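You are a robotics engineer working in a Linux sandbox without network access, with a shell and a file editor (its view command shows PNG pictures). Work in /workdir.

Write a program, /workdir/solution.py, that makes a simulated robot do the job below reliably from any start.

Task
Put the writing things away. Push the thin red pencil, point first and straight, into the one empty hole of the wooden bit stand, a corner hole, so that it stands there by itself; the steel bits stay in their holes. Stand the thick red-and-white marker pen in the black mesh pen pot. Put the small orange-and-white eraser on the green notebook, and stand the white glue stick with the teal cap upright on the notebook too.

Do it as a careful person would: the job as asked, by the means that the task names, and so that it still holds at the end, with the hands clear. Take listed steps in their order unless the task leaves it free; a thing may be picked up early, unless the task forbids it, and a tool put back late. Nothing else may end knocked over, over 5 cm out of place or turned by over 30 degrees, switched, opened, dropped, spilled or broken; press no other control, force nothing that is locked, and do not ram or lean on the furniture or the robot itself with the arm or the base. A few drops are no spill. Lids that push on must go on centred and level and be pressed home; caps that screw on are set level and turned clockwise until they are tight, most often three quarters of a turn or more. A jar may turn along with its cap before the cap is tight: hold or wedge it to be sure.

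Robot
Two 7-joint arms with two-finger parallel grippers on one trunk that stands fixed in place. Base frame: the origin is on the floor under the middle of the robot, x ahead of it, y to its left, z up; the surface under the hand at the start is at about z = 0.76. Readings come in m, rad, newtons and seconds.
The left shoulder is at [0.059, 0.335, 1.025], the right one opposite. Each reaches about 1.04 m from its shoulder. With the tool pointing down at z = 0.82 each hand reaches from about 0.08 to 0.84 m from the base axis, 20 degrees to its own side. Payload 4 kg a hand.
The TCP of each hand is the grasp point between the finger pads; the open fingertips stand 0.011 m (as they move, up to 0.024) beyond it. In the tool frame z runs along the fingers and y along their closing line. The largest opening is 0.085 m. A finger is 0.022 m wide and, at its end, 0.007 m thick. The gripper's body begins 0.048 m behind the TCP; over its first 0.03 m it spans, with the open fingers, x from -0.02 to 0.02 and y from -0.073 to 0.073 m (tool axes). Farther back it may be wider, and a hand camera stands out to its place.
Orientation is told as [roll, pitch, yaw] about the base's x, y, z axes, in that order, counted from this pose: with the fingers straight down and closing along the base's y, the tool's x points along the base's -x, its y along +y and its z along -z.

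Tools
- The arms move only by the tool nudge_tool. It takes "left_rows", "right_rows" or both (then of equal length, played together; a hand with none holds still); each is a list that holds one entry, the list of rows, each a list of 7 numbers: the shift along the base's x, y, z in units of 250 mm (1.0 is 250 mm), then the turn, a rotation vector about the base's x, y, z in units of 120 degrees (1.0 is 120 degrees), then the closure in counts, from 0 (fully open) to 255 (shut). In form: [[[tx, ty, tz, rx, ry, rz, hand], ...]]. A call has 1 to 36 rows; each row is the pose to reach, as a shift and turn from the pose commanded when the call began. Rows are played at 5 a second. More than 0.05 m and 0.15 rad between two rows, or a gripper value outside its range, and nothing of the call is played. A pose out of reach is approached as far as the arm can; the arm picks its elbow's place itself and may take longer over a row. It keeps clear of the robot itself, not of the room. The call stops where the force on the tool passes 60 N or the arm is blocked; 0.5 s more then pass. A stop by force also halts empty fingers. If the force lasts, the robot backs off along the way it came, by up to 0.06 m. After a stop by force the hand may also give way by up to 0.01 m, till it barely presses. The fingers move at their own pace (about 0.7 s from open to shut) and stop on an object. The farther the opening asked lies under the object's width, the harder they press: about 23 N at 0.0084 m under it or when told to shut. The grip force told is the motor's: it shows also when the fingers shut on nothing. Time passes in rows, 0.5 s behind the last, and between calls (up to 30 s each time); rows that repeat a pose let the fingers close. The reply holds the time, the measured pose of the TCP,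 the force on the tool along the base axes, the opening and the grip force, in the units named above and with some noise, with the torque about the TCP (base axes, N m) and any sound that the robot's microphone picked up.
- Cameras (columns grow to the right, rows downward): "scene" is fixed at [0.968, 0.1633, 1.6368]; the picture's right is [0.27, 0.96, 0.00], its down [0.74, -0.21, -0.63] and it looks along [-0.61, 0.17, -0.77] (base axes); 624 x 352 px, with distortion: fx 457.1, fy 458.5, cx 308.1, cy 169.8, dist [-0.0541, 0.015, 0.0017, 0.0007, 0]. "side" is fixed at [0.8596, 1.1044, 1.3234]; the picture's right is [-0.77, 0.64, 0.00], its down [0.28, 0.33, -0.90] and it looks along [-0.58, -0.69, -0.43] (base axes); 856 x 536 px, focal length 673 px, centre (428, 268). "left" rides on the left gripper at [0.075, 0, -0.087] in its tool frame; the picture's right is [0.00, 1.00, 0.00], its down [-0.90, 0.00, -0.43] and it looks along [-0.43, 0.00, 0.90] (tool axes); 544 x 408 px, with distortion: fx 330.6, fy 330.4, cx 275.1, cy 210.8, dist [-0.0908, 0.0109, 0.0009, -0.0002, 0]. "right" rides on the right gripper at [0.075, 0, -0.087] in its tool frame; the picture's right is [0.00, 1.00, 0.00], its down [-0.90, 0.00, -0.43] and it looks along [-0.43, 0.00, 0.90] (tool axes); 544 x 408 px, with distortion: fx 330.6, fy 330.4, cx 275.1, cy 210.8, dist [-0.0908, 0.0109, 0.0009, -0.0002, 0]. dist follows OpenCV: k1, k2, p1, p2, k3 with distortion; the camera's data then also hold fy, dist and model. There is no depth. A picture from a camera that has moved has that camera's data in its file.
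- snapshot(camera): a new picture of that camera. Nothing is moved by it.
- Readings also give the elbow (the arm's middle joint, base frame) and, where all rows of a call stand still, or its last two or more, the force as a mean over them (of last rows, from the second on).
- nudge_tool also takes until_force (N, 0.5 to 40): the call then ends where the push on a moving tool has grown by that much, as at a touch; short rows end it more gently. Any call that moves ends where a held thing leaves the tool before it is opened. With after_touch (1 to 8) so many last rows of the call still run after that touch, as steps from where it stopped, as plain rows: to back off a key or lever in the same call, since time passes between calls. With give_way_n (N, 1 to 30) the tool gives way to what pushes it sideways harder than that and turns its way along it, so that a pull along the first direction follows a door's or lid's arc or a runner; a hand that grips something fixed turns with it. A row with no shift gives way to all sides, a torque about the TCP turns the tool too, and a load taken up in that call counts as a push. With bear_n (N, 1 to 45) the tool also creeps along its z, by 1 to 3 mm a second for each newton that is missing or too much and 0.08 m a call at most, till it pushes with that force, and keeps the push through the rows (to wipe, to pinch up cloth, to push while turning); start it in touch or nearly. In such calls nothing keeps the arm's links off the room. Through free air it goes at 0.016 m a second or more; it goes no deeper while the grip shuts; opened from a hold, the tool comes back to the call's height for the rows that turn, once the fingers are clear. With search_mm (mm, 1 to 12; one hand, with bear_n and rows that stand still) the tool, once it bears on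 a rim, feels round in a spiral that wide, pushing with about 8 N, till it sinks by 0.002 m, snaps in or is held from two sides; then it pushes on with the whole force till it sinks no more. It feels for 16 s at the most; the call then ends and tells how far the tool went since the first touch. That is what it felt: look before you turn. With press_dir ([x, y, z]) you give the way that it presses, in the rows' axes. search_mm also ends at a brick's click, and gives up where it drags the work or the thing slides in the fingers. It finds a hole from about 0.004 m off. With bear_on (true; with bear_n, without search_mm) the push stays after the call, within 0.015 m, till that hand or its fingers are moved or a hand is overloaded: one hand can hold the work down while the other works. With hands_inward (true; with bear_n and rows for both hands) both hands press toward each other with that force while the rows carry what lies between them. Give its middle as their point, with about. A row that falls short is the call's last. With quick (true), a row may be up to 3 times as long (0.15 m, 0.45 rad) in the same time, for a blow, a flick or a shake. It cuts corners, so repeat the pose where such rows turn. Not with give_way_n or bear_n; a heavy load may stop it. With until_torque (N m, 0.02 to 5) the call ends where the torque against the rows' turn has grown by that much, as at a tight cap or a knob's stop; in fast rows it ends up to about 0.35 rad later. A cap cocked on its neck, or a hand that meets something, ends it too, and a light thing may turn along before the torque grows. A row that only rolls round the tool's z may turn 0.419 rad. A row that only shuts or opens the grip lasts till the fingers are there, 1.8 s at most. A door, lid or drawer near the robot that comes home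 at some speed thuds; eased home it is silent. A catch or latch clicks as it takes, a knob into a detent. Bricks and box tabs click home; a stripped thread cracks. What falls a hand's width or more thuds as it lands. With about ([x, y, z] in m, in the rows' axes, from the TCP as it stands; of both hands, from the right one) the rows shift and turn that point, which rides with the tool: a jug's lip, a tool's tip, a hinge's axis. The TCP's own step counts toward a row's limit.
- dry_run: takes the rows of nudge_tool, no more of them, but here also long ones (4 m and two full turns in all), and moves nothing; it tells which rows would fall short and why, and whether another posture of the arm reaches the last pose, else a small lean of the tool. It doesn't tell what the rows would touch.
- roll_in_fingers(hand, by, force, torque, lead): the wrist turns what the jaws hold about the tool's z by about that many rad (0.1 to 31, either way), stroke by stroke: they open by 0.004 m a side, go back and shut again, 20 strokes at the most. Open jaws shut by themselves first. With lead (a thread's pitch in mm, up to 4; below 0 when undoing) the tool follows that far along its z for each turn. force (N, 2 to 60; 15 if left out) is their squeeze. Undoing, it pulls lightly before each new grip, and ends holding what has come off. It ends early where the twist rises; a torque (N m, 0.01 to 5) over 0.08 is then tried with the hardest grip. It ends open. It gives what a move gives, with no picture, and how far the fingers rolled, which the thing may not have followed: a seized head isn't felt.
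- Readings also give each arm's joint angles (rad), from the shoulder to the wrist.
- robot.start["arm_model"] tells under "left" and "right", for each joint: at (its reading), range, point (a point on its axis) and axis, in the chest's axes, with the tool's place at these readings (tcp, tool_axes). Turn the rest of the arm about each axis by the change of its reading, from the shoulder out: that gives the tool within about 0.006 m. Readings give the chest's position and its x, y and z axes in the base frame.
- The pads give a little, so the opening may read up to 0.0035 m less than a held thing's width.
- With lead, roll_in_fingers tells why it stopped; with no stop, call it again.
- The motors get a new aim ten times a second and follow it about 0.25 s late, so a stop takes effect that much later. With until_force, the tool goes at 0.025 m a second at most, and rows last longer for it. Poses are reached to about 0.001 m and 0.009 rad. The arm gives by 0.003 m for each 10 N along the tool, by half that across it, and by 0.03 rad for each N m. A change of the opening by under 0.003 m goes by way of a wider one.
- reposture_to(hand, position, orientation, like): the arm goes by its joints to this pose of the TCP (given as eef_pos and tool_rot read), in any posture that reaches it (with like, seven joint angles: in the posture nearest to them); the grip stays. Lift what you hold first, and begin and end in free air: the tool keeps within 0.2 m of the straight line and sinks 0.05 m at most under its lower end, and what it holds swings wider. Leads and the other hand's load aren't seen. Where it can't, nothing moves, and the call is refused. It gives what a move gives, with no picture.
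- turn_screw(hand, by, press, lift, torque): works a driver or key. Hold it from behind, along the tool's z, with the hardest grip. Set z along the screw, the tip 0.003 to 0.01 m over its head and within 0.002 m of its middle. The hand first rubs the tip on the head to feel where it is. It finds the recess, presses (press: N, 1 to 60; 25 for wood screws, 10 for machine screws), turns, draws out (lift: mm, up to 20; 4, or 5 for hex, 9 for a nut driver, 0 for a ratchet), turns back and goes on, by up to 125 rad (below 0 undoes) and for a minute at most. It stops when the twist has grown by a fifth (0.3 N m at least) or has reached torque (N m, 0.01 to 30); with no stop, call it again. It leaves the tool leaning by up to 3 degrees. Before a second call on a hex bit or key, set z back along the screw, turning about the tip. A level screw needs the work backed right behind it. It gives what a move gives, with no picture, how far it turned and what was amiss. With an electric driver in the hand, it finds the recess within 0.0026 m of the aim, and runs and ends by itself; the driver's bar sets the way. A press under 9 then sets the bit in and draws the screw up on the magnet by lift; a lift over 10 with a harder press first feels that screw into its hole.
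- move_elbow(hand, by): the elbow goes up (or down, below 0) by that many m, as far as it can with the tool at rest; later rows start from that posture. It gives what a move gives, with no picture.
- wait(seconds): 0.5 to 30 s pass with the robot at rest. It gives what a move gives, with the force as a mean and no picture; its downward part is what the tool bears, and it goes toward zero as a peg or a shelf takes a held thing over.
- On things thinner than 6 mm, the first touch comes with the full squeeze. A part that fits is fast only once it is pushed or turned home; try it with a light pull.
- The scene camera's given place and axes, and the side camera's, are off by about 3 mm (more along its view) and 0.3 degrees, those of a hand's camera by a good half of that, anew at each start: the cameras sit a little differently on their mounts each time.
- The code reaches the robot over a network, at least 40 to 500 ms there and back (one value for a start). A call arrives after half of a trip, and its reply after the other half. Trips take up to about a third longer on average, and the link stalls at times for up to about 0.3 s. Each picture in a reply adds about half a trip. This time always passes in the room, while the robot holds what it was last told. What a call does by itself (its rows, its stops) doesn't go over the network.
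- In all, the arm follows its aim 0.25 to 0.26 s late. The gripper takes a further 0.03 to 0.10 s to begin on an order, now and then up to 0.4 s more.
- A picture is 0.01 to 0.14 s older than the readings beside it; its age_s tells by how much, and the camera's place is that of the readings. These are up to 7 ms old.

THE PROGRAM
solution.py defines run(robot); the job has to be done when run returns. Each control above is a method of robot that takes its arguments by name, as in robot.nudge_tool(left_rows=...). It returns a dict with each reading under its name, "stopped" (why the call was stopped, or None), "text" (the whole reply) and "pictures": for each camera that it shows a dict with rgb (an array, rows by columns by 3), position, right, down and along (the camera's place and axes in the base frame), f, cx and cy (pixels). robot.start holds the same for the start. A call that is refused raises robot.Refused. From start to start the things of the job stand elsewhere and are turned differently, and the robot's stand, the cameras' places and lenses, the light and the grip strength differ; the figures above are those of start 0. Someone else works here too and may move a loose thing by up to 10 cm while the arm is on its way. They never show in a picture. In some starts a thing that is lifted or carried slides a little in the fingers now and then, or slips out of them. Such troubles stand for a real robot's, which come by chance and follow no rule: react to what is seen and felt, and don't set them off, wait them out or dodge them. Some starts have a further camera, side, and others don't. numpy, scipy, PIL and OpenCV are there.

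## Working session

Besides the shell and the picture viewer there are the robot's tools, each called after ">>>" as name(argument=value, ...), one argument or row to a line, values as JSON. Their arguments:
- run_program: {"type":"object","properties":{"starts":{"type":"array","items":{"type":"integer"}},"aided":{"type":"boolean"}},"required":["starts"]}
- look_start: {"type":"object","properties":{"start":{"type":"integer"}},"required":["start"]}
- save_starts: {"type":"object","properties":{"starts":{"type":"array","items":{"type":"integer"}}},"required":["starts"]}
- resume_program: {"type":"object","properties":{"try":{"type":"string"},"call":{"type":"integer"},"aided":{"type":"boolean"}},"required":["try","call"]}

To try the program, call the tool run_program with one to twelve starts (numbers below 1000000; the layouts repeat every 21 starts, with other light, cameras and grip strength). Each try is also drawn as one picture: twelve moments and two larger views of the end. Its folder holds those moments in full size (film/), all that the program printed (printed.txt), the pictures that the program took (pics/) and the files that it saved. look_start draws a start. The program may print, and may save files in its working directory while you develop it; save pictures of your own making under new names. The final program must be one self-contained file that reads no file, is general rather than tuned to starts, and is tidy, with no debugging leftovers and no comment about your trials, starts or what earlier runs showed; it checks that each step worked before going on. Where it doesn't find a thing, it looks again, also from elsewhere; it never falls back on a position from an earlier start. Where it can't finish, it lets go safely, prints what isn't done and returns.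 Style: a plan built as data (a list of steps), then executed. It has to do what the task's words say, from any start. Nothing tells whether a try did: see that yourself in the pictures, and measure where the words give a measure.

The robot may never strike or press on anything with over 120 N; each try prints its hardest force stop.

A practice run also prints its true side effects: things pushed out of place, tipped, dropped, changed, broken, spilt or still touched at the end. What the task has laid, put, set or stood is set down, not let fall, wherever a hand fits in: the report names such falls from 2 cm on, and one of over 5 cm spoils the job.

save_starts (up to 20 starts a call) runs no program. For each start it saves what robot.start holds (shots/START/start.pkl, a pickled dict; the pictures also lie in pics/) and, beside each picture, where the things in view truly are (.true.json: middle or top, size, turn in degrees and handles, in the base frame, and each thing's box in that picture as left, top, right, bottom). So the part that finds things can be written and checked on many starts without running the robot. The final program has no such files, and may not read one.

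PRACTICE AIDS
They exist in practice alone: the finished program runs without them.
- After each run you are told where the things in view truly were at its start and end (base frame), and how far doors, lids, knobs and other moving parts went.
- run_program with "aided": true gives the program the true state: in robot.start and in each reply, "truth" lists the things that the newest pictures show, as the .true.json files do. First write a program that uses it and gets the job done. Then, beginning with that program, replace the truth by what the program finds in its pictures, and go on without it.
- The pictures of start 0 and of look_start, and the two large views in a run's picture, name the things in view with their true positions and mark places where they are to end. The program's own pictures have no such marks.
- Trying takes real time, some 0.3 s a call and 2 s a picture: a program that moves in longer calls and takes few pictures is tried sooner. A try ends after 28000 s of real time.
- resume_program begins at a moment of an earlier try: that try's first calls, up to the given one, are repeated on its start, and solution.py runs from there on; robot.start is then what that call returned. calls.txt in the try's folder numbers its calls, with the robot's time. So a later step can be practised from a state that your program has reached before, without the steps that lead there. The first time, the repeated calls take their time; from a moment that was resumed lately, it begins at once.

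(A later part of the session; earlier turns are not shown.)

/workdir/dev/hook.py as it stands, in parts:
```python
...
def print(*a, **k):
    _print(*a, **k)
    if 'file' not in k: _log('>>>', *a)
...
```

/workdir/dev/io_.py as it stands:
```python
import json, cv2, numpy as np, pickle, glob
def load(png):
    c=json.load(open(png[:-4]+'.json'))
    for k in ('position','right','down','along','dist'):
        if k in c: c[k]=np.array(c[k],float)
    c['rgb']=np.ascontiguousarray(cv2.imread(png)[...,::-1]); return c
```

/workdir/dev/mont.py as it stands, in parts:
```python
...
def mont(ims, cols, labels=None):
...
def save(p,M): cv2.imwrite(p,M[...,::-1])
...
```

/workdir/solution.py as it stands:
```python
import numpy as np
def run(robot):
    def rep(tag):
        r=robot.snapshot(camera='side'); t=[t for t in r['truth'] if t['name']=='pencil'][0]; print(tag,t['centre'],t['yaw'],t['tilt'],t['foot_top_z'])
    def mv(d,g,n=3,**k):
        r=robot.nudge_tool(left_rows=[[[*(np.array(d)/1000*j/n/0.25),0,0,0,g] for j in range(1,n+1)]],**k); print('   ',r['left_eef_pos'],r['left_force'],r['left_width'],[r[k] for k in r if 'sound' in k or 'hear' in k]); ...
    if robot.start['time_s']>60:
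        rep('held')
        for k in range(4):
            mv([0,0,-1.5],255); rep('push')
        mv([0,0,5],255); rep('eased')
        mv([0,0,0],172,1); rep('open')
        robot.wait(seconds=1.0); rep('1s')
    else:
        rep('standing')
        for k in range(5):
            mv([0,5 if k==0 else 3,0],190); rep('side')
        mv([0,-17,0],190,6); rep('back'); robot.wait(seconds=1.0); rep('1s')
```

```bash
cd /workdir && df -h . | tail -1; ls runs/011_start10/pics | head -20 | tr '\n' ' '; sed -n 141,152p runs/011_start10/log.txt | cut -c1-200; grep -A30 ">>> stand the glue" runs/011_start14/log.txt | grep -v best_route | cut -c1-170;  grep -A62 ">>> stand the marker" runs/011_start10/log.txt | grep -v best_route | cut -c1-150
```

```text
/dev/vda        252G  2.1G   80G   3% /
000_left.json 000_left.png 000_right.json 000_right.png 000_scene.json 000_scene.png 000_side.json 000_side.png 010_right.json 010_right.png 028_right.json 028_right.png 031_right.json 031_right.png 040_right.json 040_right.png 046_right.json 046_right.png 053_left.json 053_left.png #66 snap right
    LOST glue 0.72 shows 1.00 err [-1 2 0]
#67 snap scene
#68 snap side
    see glue 0.94 [0.527 -0.433] up err [8 7 0]
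    best_grip right [0.53 -0.44 0.83 1.83 0.70] w0.025 cost 5.9 cpu 0.4
    best_route to [0.55 -0.53 0.99 1.83 0.45] cost 1.2 cpu 0.3
#70 t112.2 nudge r n6 p[0.5549 -0.5343 0.9869] y105 t26 w0.0509 q[0.3 0.8 -0.5 1.8 2.5]
#71 snap right
    see glue 0.83 [0.516 -0.439] up err [-3 1 0]
    best_grip right [0.52 -0.44 0.83 1.83 0.70] w0.025 cost 6.5 cpu 0.4
    best_route to [0.52 -0.44 0.89 1.83 0.70] cost 0.9 cpu 0.3
>>> stand the glue stick on the notebook
    best_grip right [0.49 0.09 0.83 0.26 0.70] w0.025 cost 6.6 cpu 0.3
#64 t98.7 nudge r n11 p[0.4414 0.0754 1.0069] y15 t11 w0.0507 q[0.7 1.4 -0.3 1.2 -0.4]
#65 snap right
    LOST glue 0.72 shows 1.00 err [-3 3 0]
#66 snap scene
#67 snap side
    see glue 0.98 [0.496 0.088] up err [1 -1 0]
    best_grip right [0.49 0.09 0.83 0.26 0.70] w0.025 cost 6.0 cpu 0.3
#69 t101.3 nudge r n4 p[0.4421 0.0733 1.0062] y15 t11 w0.0507 q[0.7 1.4 -0.3 1.2 -0.4]
#70 snap right
    LOST glue 0.72 shows 1.00 err [1 3 0]
#71 snap scene
#72 snap side
    see glue 0.99 [0.496 0.088] up err [1 -1 0]
    best_grip right [0.49 0.09 0.83 0.26 0.70] w0.025 cost 6.0 cpu 0.4
#74 t104.0 nudge r n4 p[0.4436 0.0739 1.0073] y15 t12 w0.0507 q[0.7 1.4 -0.3 1.2 -0.4]
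#75 snap right
    LOST glue 0.76 shows 1.00 err [0 3 0]
#76 snap scene
#77 snap side
    see glue 0.98 [0.496 0.089] up err [1 -0 0]
    best_grip right [0.49 0.09 0.83 0.26 0.70] w0.025 cost 6.0 cpu 0.4
#79 t106.7 nudge r n4 p[0.4419 0.0747 1.0069] y15 t11 w0.0507 q[0.7 1.4 -0.3 1.2 -0.4]
#80 snap right
    LOST glue 0.72 shows 1.00 err [-3 3 0]
>>> stand the marker in the pen pot
    best_grip right [0.52 -0.01 0.79 1.59 0.79] w0.018 cost 4.2 cpu 0.0
#22 t37.1 nudge r n10 p[0.5235 -0.0756 0.8819] y91 t40 w0.0443 q[-0.5 1.7 -0.6 0.7 1.9]
#23 snap right
    see marker 0.95 [0.521 0.051] err [1 1 0] -1.9
    best_grip right [0.52 -0.01 0.79 1.54 0.79] w0.018 cost 3.0 cpu 0.0
#25 t39.6 nudge r n5 p[0.5180 -0.0096 0.8150] y88 t45 w0.0443 q[-0.6 1.8 -0.7 0.4 2.0]
#26 snap right
    see marker 0.94 [0.521 0.050] err [1 0 0] -3.0
    best_grip right [0.52 -0.01 0.79 1.52 0.79] w0.018 cost 2.6 cpu 0.0
#27 t42.7 nudge r n10 uf p[0.5187 -0.0095 0.7834] y87 t45 w0.0443 q[-0.7 1.8 -0.7 0.3 2.1] STOP stopped in row 10 (right hand): the force on the tool 
#28 t44.2 nudge r n4 p[0.5186 -0.0094 0.7858] y87 t45 w0.0443 q[-0.7 1.8 -0.7 0.3 2.1]
#29 t45.5 nudge r n1 p[0.5177 -0.0098 0.7860] y87 t45 w0.02 q[-0.7 1.8 -0.7 0.3 2.1]
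#30 t46.9 nudge r n4 p[0.5177 -0.0093 0.8258] y87 t45 w0.02 q[-0.6 1.8 -0.7 0.4 2.0]
#32 t51.1 nudge r n15 p[0.4738 -0.2686 1.0126] y90 t-45 w0.02 q[0.2 1.5 0.6 1.5 0.9]
#33 snap right
      TRUTH marker [0.520 0.050 0.769] -> [0.473 -0.285 0.952] yaw -90.0->-13.0 tilt 90 z [0.885, 1.02]
    see pot 0.36 [0.474 -0.348] up err [-2 5 0]
#34 t53.1 nudge r n5 p[0.4745 -0.3315 1.0129] y90 t-45 w0.02 q[0.2 1.6 0.6 1.4 0.9]
#35 t60.1 nudge r n36 uf p[0.4742 -0.3307 0.8918] y90 t-45 w0.02 q[0.2 1.8 0.6 1.2 0.7] STOP stopped in row 32 (right hand): the force on the tool cha
    see marker 1.00 [0.474 -0.348] up err [1 -63 -120]
#36 t61.4 nudge r n1 p[0.4743 -0.3307 0.8917] y90 t-45 w0.0398 q[0.2 1.8 0.6 1.2 0.7]
#37 t63.1 nudge r n5 p[0.4737 -0.2745 0.9799] y90 t-45 w0.0398 q[0.2 1.6 0.6 1.5 0.8]
#38 snap right
      TRUTH marker [0.473 -0.285 0.952] -> [0.473 -0.347 0.831] yaw -13.0->-86.0 tilt 90 z [0.764, 0.899]
    find_in_pot 0.72 [-0.02 -0.41 0.91] err [2 5 -4] cpu 0.0
    see marker 0.72 [0.474 -0.348] up err [1 -1 -4]
>>> put the eraser on the notebook
    best_grip left [0.65 0.41 0.79 0.31 0.30] w0.022 cost 17.7 cpu 0.3
#40 t67.5 nudge r n12 p[0.2807 -0.6015 1.1039] y45 t0 w0.0398 q[0.7 1.6 -0.1 1.5 1.8]
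#42 t73.8 nudge l n25 p[0.6033 0.3963 0.9211] y17 t12 w0.0482 q[-0.1 1.6 0.1 0.8 -0.3]
#43 snap left
    see eraser 0.94 [0.654 0.412] err [0 0 0] -0.6
    best_grip left [0.65 0.41 0.79 0.25 0.30] w0.022 cost 6.1 cpu 0.3
#45 t76.8 nudge l n6 p[0.6521 0.4133 0.8097] y14 t17 w0.0482 q[-0.1 1.6 0.2 0.5 -0.3]
#46 snap left
    see eraser 0.93 [0.653 0.412] err [-1 -0 0] -0.9
    best_grip left [0.65 0.41 0.79 0.25 0.30] w0.022 cost 5.6 cpu 0.3
#47 t80.1 nudge l n9 uf p[0.6518 0.4097 0.7835] y14 t17 w0.0482 q[-0.0 1.6 0.2 0.4 -0.3] STOP stopped in row 9 (left hand): the force on the tool chan
#48 t81.6 nudge l n4 p[0.6512 0.4098 0.7873] y14 t17 w0.0482 q[-0.1 1.6 0.2 0.4 -0.3]
#49 t82.8 nudge l n1 p[0.6513 0.4097 0.7865] y14 t17 w0.0221 q[-0.1 1.6 0.2 0.4 -0.3]
#50 t84.3 nudge l n4 p[0.6518 0.4090 0.8277] y14 t17 w0.0221 q[-0.1 1.6 0.2 0.5 -0.3]
#52 t88.2 nudge l n12 p[0.7468 0.0903 0.9084] y-30 t17 w0.0221 q[-0.3 0.9 0.2 1.0 0.1]
#53 snap left
      TRUTH eraser [0.654 0.412 0.766] -> [0.749 0.089 0.888] yaw 15.0->-30.0 tilt 0 z [0.882, 0.894]
    see notebook 0.90 [0.799 0.081] err [2 5 0] -1.6
#54 t90.2 nudge l n5 p[0.7474 0.0913 0.8243] y-30 t17 w0.0221 q[-0.3 1.0 0.2 0.8 0.1]
#55 t92.7 nudge l n14 uf p[0.7476 0.0922 0.7996] y-30 t17 w0.0221 q[-0.3 1.0 0.2 0.8 0.1] STOP stopped in row 9 (left hand): the force on the tool cha
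    see eraser 1.00 [0.750 0.091] err [1 2 -109] -0.2
#56 t94.0 nudge l n1 p[0.7475 0.0923 0.7996] y-30 t17 w0.0414 q[-0.3 1.0 0.2 0.8 0.1]
#57 t95.9 nudge l n6 p[0.7270 0.1043 0.9071] y-30 t18 w0.0414 q[-0.3 1.0 0.2 1.0 0.1]
#58 snap left
```

```bash
cd /workdir && python3 - <<'E'
import sys,glob; sys.path.insert(0,'dev')
from io_ import *; from mont import *
fs=[f for f in sorted(glob.glob('runs/011_start10/pics/*.png')) if f.endswith(('left.png','right.png'))][3:]
print([f[-13:] for f in fs])
save('view/a.png',cv2.resize(mont([load(f)['rgb'] for f in fs[:12]],4,[f[-13:] for f in fs]),None,fx=0.75,fy=0.75,interpolation=cv2.INTER_AREA))
E
```

```text
['028_right.png', '031_right.png', '040_right.png', '046_right.png', '/053_left.png', '/056_left.png', '/065_left.png', '/071_left.png', '077_right.png', '081_right.png', '086_right.png', '090_right.png']
```

View /workdir/view/a.png

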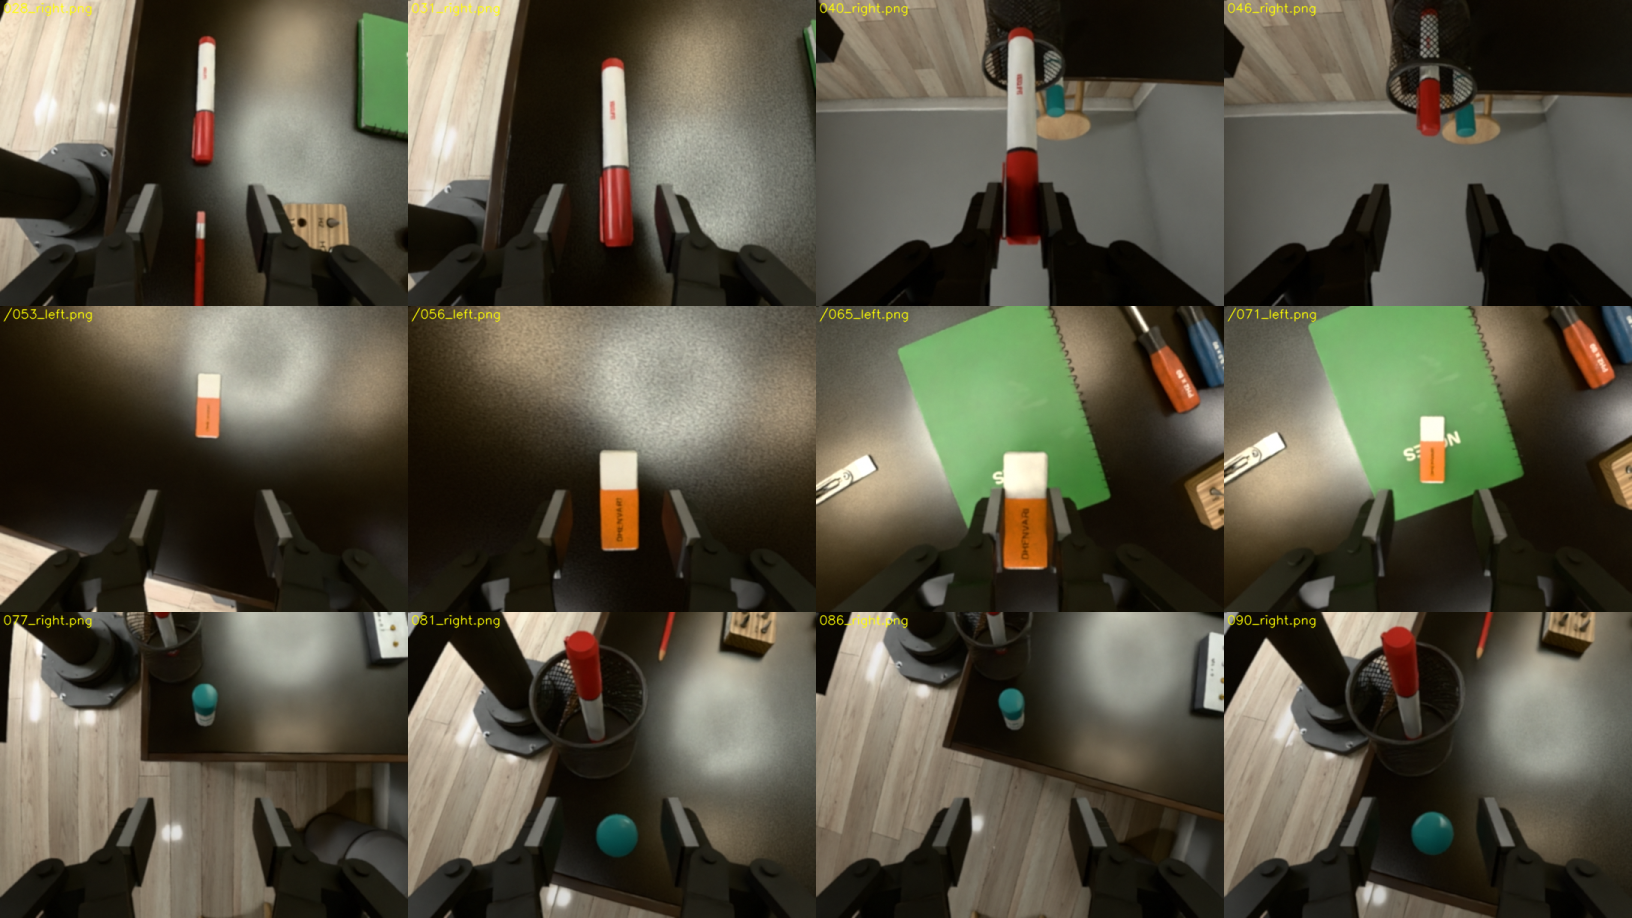

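```bash
cd /workdir; ls; wc -l src/*; cat dev/build.sh dev/hook.py; cat src/00_head.py src/10_things.py src/20_vision.py
```

```text
dev
pics
runs
shots
solution.py
src
start0
view
   52 src/00_head.py
  130 src/10_things.py
  159 src/20_vision.py
   37 src/25_pot.py
   78 src/26_stand.py
   97 src/28_hand.py
  122 src/30_model.py
  139 src/40_arm.py
  162 src/50_desk.py
  142 src/60_take.py
  132 src/70_put.py
   93 src/80_plan.py
 1343 total
#!/bin/bash
cd /workdir; cat src/*.py > solution.py
[ "$1" = dev ] && cat dev/hook.py >> solution.py
python3 -c "import ast;ast.parse(open('solution.py').read())" && wc -l solution.py


# ======== DEV HOOK ========
import time as _time, traceback as _tb
_LOG = open("log.txt", "w")
_T = {}
_N = {'pencil':'pencil','marker pen':'marker','glue stick':'glue','eraser':'eraser','notebook':'notebook','bit stand':'stand','pen pot':'pot'}
def _log(*a):
    print(*a, file=_LOG); _LOG.flush()
def _f(v, k=3): return '[' + ' '.join(f'{x:.{k}f}' for x in np.ravel(v)) + ']'
class _Proxy:
    def __init__(s, r):
        s._r = r; s.start = r.start; s.Refused = r.Refused; s.n = 0; s.t = 0; s.truth(r.start, True)
    def truth(s, reply, quiet=False):
        for t in reply.get('truth', []):
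            if 'hole' in t['name']: _T['hole'] = t
            n = _N.get(t['name'])
            if n:
                o = _T.get(n); _T[n] = t
                if o and (np.linalg.norm(np.array(o['centre']) - t['centre']) > 0.0025):
                    _log(f"      TRUTH {n} {_f(o['centre'])} -> {_f(t['centre'])} yaw {o['yaw']}->{t['yaw']} tilt {t.get('tilt')} z {t.get('foot_top_z')}")
    def __getattr__(s, name):
        def call(**kw):
            s.n += 1
            try: r = getattr(s._r, name)(**kw)
            except s.Refused as e:
                _log(f'#{s.n} {name} REFUSED {e}'); s.n -= 1; raise
            if name == 'snapshot': _log(f"#{s.n} snap {kw['camera']}"); s.truth(r)
            elif name == 'dry_run':
                if 'fall short' in r['text']: _log(f"#{s.n} dry {r['text'][:330]!r}")
            else:
                h = kw.get('hand') or ('left' if 'left_rows' in kw else 'right'); rows = kw.get(h + '_rows', [[]])[0]
                R = Rotation.from_euler('xyz', r[h + '_tool_rot']).as_matrix() @ TOOL_AT_REST
                _log(f"#{s.n} t{r['time_s']} {name[:5]} {h[0]} n{len(rows)}{' uf' if 'until_force' in kw else ''} p{_f(r[h+'_eef_pos'],4)} y{np.degrees(np.arctan2(R[0,1],-R[1,1])):.0f} t{np.degrees(np.arctan2(R[2,0],-R[2,2])):.0f} w{r[h+'_width']} q{_f(r[h+'_joint angles'][2:],1)}"
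                     + (f" STOP {r['stopped'][:110]}" if r['stopped'] else '') + ''.join(f' {k}={r[k]}' for k in r if 'sound' in k or 'hear' in k))
            return r
        return call
def _err(t):
    n = t.name
    if n not in _T: return ''
    d = t.centre - _T[n]['centre']; y = np.degrees(t.yaw) - _T[n]['yaw'] + (90 if n == 'notebook' else 0)
    y = (y + 90) % 180 - 90 if n in ('notebook', 'stand') else (y + 180) % 360 - 180
    return f"err {_f(d*1e3,0)}" + ('' if t.upright else f' {y:.1f}')
_believe = Desk.believe
def _b(s, t):
    _log(f"    see {t.name} {t.score:.2f} {_f(t.centre[:2])}{' up' if t.upright else ''} {_err(t)}"); _believe(s, t)
Desk.believe = _b
def _wrap(name, show):
    f = globals()[name]
    def g(*a, **k):
        t0 = _time.process_time(); r = f(*a, **k); _log(f'    {name} {show(r, *a)} cpu {_time.process_time()-t0:.1f}'); return r
    globals()[name] = g
_wrap('best_grip', lambda r, *a: f'{r[0].hand} {_f(r[0].pose,2)} w{r[0].load.width} cost {r[1]:.1f}')
_wrap('best_route', lambda r, *a: f'to {_f(a[1],2)} cost {r[1]:.1f}')
_wrap('emptiness', lambda r, v, h: f"{_f(r,2)} true {np.argmin([apart(p,_T['hole']['top']) for p in h]) if 'hole' in _T else ''}")
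_wrap('centre_hole', lambda r, v, h: f"{r[1]:.2f} shift {_f((r[0]-h)[:2]*1e3,1)} err {_f((r[0]-_T['hole']['top'])[:2]*1e3,1) if 'hole' in _T else ''}")
_wrap('pencil_point', lambda r, v, t, ax: f"{_f(r,4)} shift {_f((r-t)*1e3,1)} true {_T.get('pencil',{}).get('centre')} {_T.get('pencil',{}).get('tilt')} {_T.get('pencil',{}).get('foot_top_z')}")
_wrap('find_in_pot', lambda r, *a: f'{r.score:.2f} {_f(r.axis,2)} {_err(r)}')
_look = Desk.look_again
def _la(s, name, *a, **k):
    old = s.things[name].centre; sight = s.sight; got = []
    def spy(view, n, near=None):
        f = sight(view, n, near)
        if n == name: got.append((f, view))
        return f
    s.sight = spy
    try: r = _look(s, name, *a, **k)
    finally: del s.sight
    if not r:
        f, v = got[0]; _log(f'    LOST {name}', f and f'{f.score:.2f} shows {v.shows(outline_of(f)):.2f} {_err(f)}')
    return r
Desk.look_again = _la
_print = print
def print(*a, **k):
    _print(*a, **k)
    if 'file' not in k: _log('>>>', *a)
_run = run
def run(robot):
    try: _run(_Proxy(robot))
    except Exception:
        _log(_tb.format_exc()); raise
"""Put the writing things away: pencil into the bit stand, marker into the pen pot,
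eraser and glue stick onto the notebook.

Things are found by fitting small colour models to the pictures. Every move is chosen
with a model of the arm and of what stands on the table. The job itself is the list PLAN.
"""
import itertools
from dataclasses import dataclass, field, replace

import cv2
import numpy as np
from scipy.spatial.transform import Rotation

TABLE = 0.76
UP = np.array([0.0, 0.0, 1.0])
HANDS = ("left", "right")


class Setback(Exception):
    """A try at a step went wrong in a way that another try may mend."""


class Slipped(Setback):
    """The held thing has left the fingers."""


def unit(v):
    return v / np.maximum(np.linalg.norm(v, axis=-1, keepdims=True), 1e-9)


def level(yaw):
    """Level unit vector(s) with this heading."""
    yaw = np.asarray(yaw, float)
    return np.stack([np.cos(yaw), np.sin(yaw), np.zeros_like(yaw)], -1)


def wrap(angle):
    return (angle + np.pi) % (2 * np.pi) - np.pi


def ramp(x, zero, one):
    return np.clip((x - zero) / (one - zero), 0.0, 1.0)


def apart(a, b):
    """Distance between two points as seen from above."""
    return float(np.hypot(a[0] - b[0], a[1] - b[1]))


def grid(*axes):
    return np.array(list(itertools.product(*axes)), float)


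# ---------------------------------------------------------------- the things

@dataclass(frozen=True)
class Kind:
    """Size and looks of a thing. Its own x runs along its length; z points up or,
    on a round thing, toward the camera. A patch is (colour, wanted, weight, points)."""
    size: tuple
    round: bool = False
    key: str = ""           # the colour by which it is first noticed ...
    key_x: float = 0.0      # ... and where along its length that colour lies
    patches: tuple = ()
    sway: float = 0.0       # how far its top may lean out when it stands


def barrel(start, end, radius, count):
    """Points on the near side of a round thing."""
    return np.array([[x, radius * np.sin(a), radius * np.cos(a)]
                     for x in np.linspace(start, end, count) for a in (-0.75, 0.0, 0.75)])


def flanks(start, end, offset, count):
    return grid(np.linspace(start, end, count), (-offset, offset), (0.0,))


def outline(start, end, half_width, heights, count=5):
    """Points round a rectangle."""
    sides = grid(np.linspace(start, end, count), (-half_width, half_width), heights)
    return np.vstack([sides, grid((start, end), (-half_width / 3, half_width / 3), heights)])


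HOLES = grid((-0.048, -0.024, 0.0, 0.024, 0.048), (-0.013, 0.013), (0.0095,))
CORNER_HOLES = HOLES[np.abs(HOLES[:, 0]) > 0.04]
HOLE_DEPTH = 0.009
BIT_HEIGHT = 0.016          # above the stand
PAINT = (-0.063, 0.0745)    # where the pencil's red paint begins and ends
POT_FLOOR = 0.005

KINDS = {
    "pencil": Kind((0.172, 0.0076, 0.0076), True, "red", 0.0, (
        ("red", True, 3.0, barrel(-0.055, 0.066, 0.003, 9)),
        ("red", True, 1.0, np.vstack([barrel(-0.061, -0.058, 0.003, 2), barrel(0.0695, 0.0725, 0.003, 2)])),
        ("red", False, 1.0, np.vstack([barrel(-0.068, -0.065, 0.003, 2), barrel(0.0765, 0.0795, 0.002, 2)])),
        ("red", False, 1.5, flanks(-0.055, 0.066, 0.008, 7)),
        ("white", True, 0.4, barrel(-0.074, -0.066, 0.002, 3)),
        ("pink", True, 0.3, barrel(-0.083, -0.080, 0.002, 2)),
        ("tan", True, 0.4, barrel(0.077, 0.083, 0.001, 3))), 0.008),
    "marker": Kind((0.135, 0.018, 0.018), True, "red", 0.043, (
        ("red", True, 3.0, barrel(0.021, 0.064, 0.0085, 6)),
        ("white", True, 2.0, barrel(-0.056, 0.014, 0.008, 6)),
        ("red", True, 0.5, barrel(-0.065, -0.063, 0.005, 2)),
        ("red", False, 1.0, np.vstack([flanks(0.022, 0.064, 0.015, 4), flanks(0.076, 0.082, 0.003, 2)])),
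        ("white", False, 0.3, flanks(-0.05, 0.01, 0.014, 4))), 0.045),
    "glue": Kind((0.097, 0.025, 0.025), True, "teal", 0.036, (
        ("teal", True, 3.0, np.vstack([barrel(0.016, 0.045, 0.0115, 4), flanks(0.018, 0.045, 0.010, 3),
                                       grid((0.047,), (0.0,), (-0.009, 0.0))])),
        ("teal", False, 1.5, np.vstack([flanks(0.018, 0.045, 0.018, 4), grid((0.055,), (-0.006, 0.006), (-0.016,))])),
        ("white", True, 0.8, np.vstack([barrel(-0.024, 0.008, 0.011, 4), barrel(-0.045, -0.040, 0.011, 2)])),
        ("white", False, 0.2, flanks(-0.044, 0.0, 0.018, 4)))),
    "eraser": Kind((0.062, 0.022, 0.012), False, "orange", -0.012, (
        ("orange", True, 3.0, outline(-0.029, 0.006, 0.009, (-0.004, 0.006), 4)),
        ("white", True, 2.0, outline(0.013, 0.028, 0.008, (0.006,), 3)),
        ("orange", False, 1.5, outline(-0.043, 0.024, 0.022, (0.0,), 5)),
        ("white", False, 0.4, outline(0.012, 0.042, 0.021, (0.0,), 3)[[0, 1, 2, 3, 4, 5, 8, 9]]))),
    "notebook": Kind((0.21, 0.15, 0.013), False, "green", 0.0, (
        ("green", True, 2.0, outline(-0.100, 0.100, 0.068, (0.0065,), 7)),
        ("green", True, 1.0, grid(np.linspace(-0.08, 0.08, 5), (-0.045, 0.0, 0.045), (0.0065,))),
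        ("green", False, 1.0, outline(-0.117, 0.117, 0.087, (0.0,), 7)))),
    "stand": Kind((0.128, 0.056, 0.019), False, "wood", 0.0, (
        ("wood", True, 2.0, outline(-0.061, 0.061, 0.0255, (0.0095,), 9)),
        ("wood", True, 1.0, grid((-0.058, -0.036, -0.012, 0.012, 0.036, 0.058), (-0.013, 0.0, 0.013), (0.0095,))),
        ("wood", False, 2.0, outline(-0.080, 0.080, 0.044, (0.0,), 7)),
        ("wood", False, 0.3, HOLES))),
    "pot": Kind((0.098, 0.08, 0.08), True),
}


@dataclass
class Thing:
    """Where a thing is: its middle and the direction of its length."""
    name: str
    centre: np.ndarray
    axis: np.ndarray
    score: float = 1.0

    @property
    def kind(self):
        return KINDS[self.name]

    @property
    def yaw(self):
        return float(np.arctan2(self.axis[1], self.axis[0]))

    @property
    def upright(self):
        return abs(self.axis[2]) > 0.7

    @property
    def height(self):
        return self.kind.size[0 if self.upright else 2]

    @property
    def top(self):
        return self.centre[2] + self.height / 2

    @property
    def foot(self):
        return self.centre[2] - self.height / 2

    @property
    def frame(self):
        """Axes of a thing that lies flat, as columns."""
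        return np.column_stack([self.axis, np.cross(UP, self.axis), UP])

    def point(self, local):
        return self.centre + np.asarray(local) @ self.frame.T

    def inset(self, points):
        """How far points lie inside the outline of a thing that lies flat."""
        local = (np.asarray(points) - self.centre) @ self.frame
        return (np.array(self.kind.size[:2]) / 2 - np.abs(local[..., :2])).min(-1)



def outline_of(thing):
    """Points spread over a thing, to tell how much of it a picture shows."""
    length, width, _ = thing.kind.size
    spine = thing.centre + np.linspace(-0.5, 0.5, 7)[:, None] * length * thing.axis
    sides = np.array([[1, 0, 0], [0, 1, 0]]) if thing.upright else thing.frame.T[1:2]
    return np.vstack([spine + way * width / 2 * side for side in sides for way in (-1, 1)])

# ---------------------------------------------------------------- seeing

FOUND = 0.62    # a fit this good counts as a sighting
UNSEEN = 0.55   # what a hidden point adds to a fit


def colour_maps(rgb):
    """For each colour name, how much each pixel looks like it (0 to 1)."""
    hue, sat, value = cv2.split(cv2.cvtColor(rgb.astype(np.float32) / 255, cv2.COLOR_RGB2HSV))
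    hue = (hue + 60) % 360 - 60
    coloured = ramp(sat * value, 0.05, 0.11)

    def hues(low, high, soft):
        return ramp(hue, low - soft, low + soft) * ramp(hue, high + soft, high - soft) * coloured

    lit = ramp(value, 0.22, 0.36)
    maps = {
        "red": hues(-16, 15, 4) * ramp(sat, 0.38, 0.58),
        "pink": hues(-16, 17, 4) * ramp(sat, 0.18, 0.32) * lit,
        "orange": hues(15, 36, 3) * ramp(sat, 0.40, 0.56) * ramp(value, 0.36, 0.56),
        "tan": hues(20, 46, 4) * ramp(sat, 0.22, 0.40) * lit,
        "wood": hues(22, 42, 4) * ramp(sat, 0.22, 0.34) * ramp(sat, 0.82, 0.70) * ramp(value, 0.28, 0.44),
        "green": hues(85, 145, 8) * ramp(sat, 0.18, 0.30),
        "teal": hues(155, 195, 6) * ramp(sat, 0.25, 0.42),
        "white": ramp(sat, 0.38, 0.24) * ramp(value, 0.15, 0.85),
    }
    return {name: image.astype(np.float32) for name, image in maps.items()}


def sample(image, pixels):
    """The image's values at pixel positions of any shape."""
    flat = np.clip(pixels, -9, 9999).reshape(-1, 2).astype(np.float32)
    padded = np.resize(flat, (len(flat) // 1024 + 1, 1024, 2))
    values = cv2.remap(image, padded, None, cv2.INTER_LINEAR, borderMode=cv2.BORDER_CONSTANT)
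    return values.reshape(-1)[:len(flat)].reshape(pixels.shape[:-1])


class View:
    """A picture with its camera. `covered` lists corner sets of what blocks the view."""

    def __init__(self, picture, covered=()):
        self.rgb = np.asarray(picture["rgb"], np.uint8)
        self.eye = np.array(picture["position"], float)
        self.axes = np.array([picture[key] for key in ("right", "down", "along")], float)
        self.focal = np.array([picture["f"], picture.get("fy", picture["f"])], float)
        self.middle = np.array([picture["cx"], picture["cy"]], float)
        self.dist = np.array(picture.get("dist", np.zeros(5)), float)
        self.colour = colour_maps(self.rgb)
        self.shade = np.log(self.rgb.astype(np.float32).mean(2) + 12)
        self.open = np.ones(self.rgb.shape[:2], np.float32)
        for corners in covered:
            hull = cv2.convexHull(np.round(self.project(corners, limit=9.0)).astype(np.int32))
            cv2.fillConvexPoly(self.open, hull, 0.0)

    def project(self, points, limit=1.3):
        local = (np.asarray(points) - self.eye) @ self.axes.T
        depth = np.maximum(local[..., 2], 1e-3)
        x, y = np.clip(local[..., 0] / depth, -limit, limit), np.clip(local[..., 1] / depth, -limit, limit)
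        k1, k2, p1, p2 = self.dist[:4]
        r2 = np.minimum(x * x + y * y, 2.0)
        scale = 1 + r2 * (k1 + k2 * r2)
        u = x * scale + 2 * p1 * x * y + p2 * (r2 + 2 * x * x)
        v = y * scale + 2 * p2 * x * y + p1 * (r2 + 2 * y * y)
        return np.stack([u, v], -1) * self.focal + self.middle

    def rays(self, pixels):
        matrix = np.array([[self.focal[0], 0, self.middle[0]], [0, self.focal[1], self.middle[1]], [0, 0, 1]])
        flat = cv2.undistortPoints(np.array(pixels, float).reshape(-1, 1, 2), matrix, self.dist)[:, 0]
        return unit(np.column_stack([flat, np.ones(len(flat))]) @ self.axes)

    def on_plane(self, pixels, z):
        rays = self.rays(pixels)
        return self.eye + rays * ((z - self.eye[2]) / np.minimum(rays[:, 2:], -1e-3))

    def shows(self, points):
        """The share of these points that is in the picture and not covered."""
        return float(sample(self.open, self.project(points)).mean())

    def match(self, kind, centres, axes, tops=UP):
        """How well the picture agrees (0 to 1) with a thing of this kind at each of many poses."""
        if kind.round:
            tops = self.eye - centres
            tops = tops - axes * (tops * axes).sum(-1, keepdims=True)
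        tops = unit(np.broadcast_to(tops, centres.shape))
        frames = np.stack([axes, np.cross(tops, axes), tops], 1)
        total = 0.0
        for colour, wanted, weight, points in kind.patches:
            pixels = self.project(centres[:, None] + points @ frames)
            value, seen = sample(self.colour[colour], pixels), sample(self.open, pixels)
            agreement = seen * (value if wanted else 1 - value) + (1 - seen) * UNSEEN
            total = total + weight * np.log(0.1 + 0.9 * agreement.mean(1))
        return np.exp(total / sum(patch[2] for patch in kind.patches))


def climb(score, start, steps, shrinks=5):
    """Pattern search for the best parameters; `score` rates many sets at once."""
    best, moves = np.array(start, float), grid(*[(0, -1, 1)] * len(steps)) * steps
    for _ in range(40):
        scores = score(best + moves)
        index = int(np.argmax(scores))
        best = best + moves[index]
        if index == 0:
            moves, shrinks = moves / 2, shrinks - 1
            if shrinks == 0:
                break
    return best, float(scores[index])


def in_workspace(points):
    return (points[..., 0] > 0.15) & (points[..., 0] < 1.2) & (np.abs(points[..., 1]) < 1.2)


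def find(view, name, support=TABLE, upright=0, near=None, within=0.15, avoid=()):
    """The best fit of a thing that rests at the height `support`, or None. It lies flat, or
    stands with its x pointing up (`upright` 1) or down (-1)."""
    kind = KINDS[name]
    z = support + kind.size[0 if upright else 2] / 2
    mask = (view.colour[kind.key] * view.open > 0.5).astype(np.uint8)
    _, labels, stats, _ = cv2.connectedComponentsWithStats(mask)
    if len(rows) < 4:
        return None
    seeds = view.on_plane(np.column_stack([columns, rows]), z + upright * kind.key_x)
    pixel_area = (np.linalg.norm(seeds - view.eye, axis=1) / view.focal[0]) ** 2
    keep = in_workspace(seeds) & (stats[labels[rows, columns], cv2.CC_STAT_AREA] * pixel_area < 0.06)
    if near is not None:
        keep &= np.linalg.norm(seeds[:, :2] - near[:2], axis=1) < within + abs(kind.key_x)
    for place in avoid:
        keep &= np.linalg.norm(seeds[:, :2] - place[:2], axis=1) > kind.size[0] / 2
    if not keep.any():
        return None
    cell = max(0.005, kind.size[1] / 5)
    seeds = seeds[keep]
    seeds = seeds[np.unique(np.round(seeds[:, :2] / cell), axis=0, return_index=True)[1], :2]
    seeds = seeds[::len(seeds) // 700 + 1]
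    yaws = [0.0] if upright else np.linspace(-np.pi, np.pi, 60 if name == "pencil" else 24, endpoint=False)

    def poses(params):
        axes = np.tile(upright * UP, (len(params), 1)) if upright else level(params[:, 2])
        return np.column_stack([params[:, :2], np.full(len(params), z)]), axes

    def score(params):
        return view.match(kind, *poses(params))

    guesses = np.column_stack([np.repeat(seeds, len(yaws), 0), np.tile(yaws, len(seeds))])
    if not upright:
        guesses[:, :2] -= kind.key_x * level(guesses[:, 2])[:, :2]
    scores = score(guesses)
    fits = []
    for _ in range(4):
        guess = guesses[np.argmax(scores)]
        fits.append(climb(score, guess, [0.004, 0.004, 0.06]))
        alike = np.linalg.norm(guesses[:, :2] - guess[:2], axis=1) < 0.03
        scores[alike & (np.abs(wrap(guesses[:, 2] - guess[2])) < 0.8)] = 0.0
    params, quality = max(fits, key=lambda fit: fit[1])
    centres, axes = poses(params[None])
    return Thing(name, centres[0], axes[0], quality)
```

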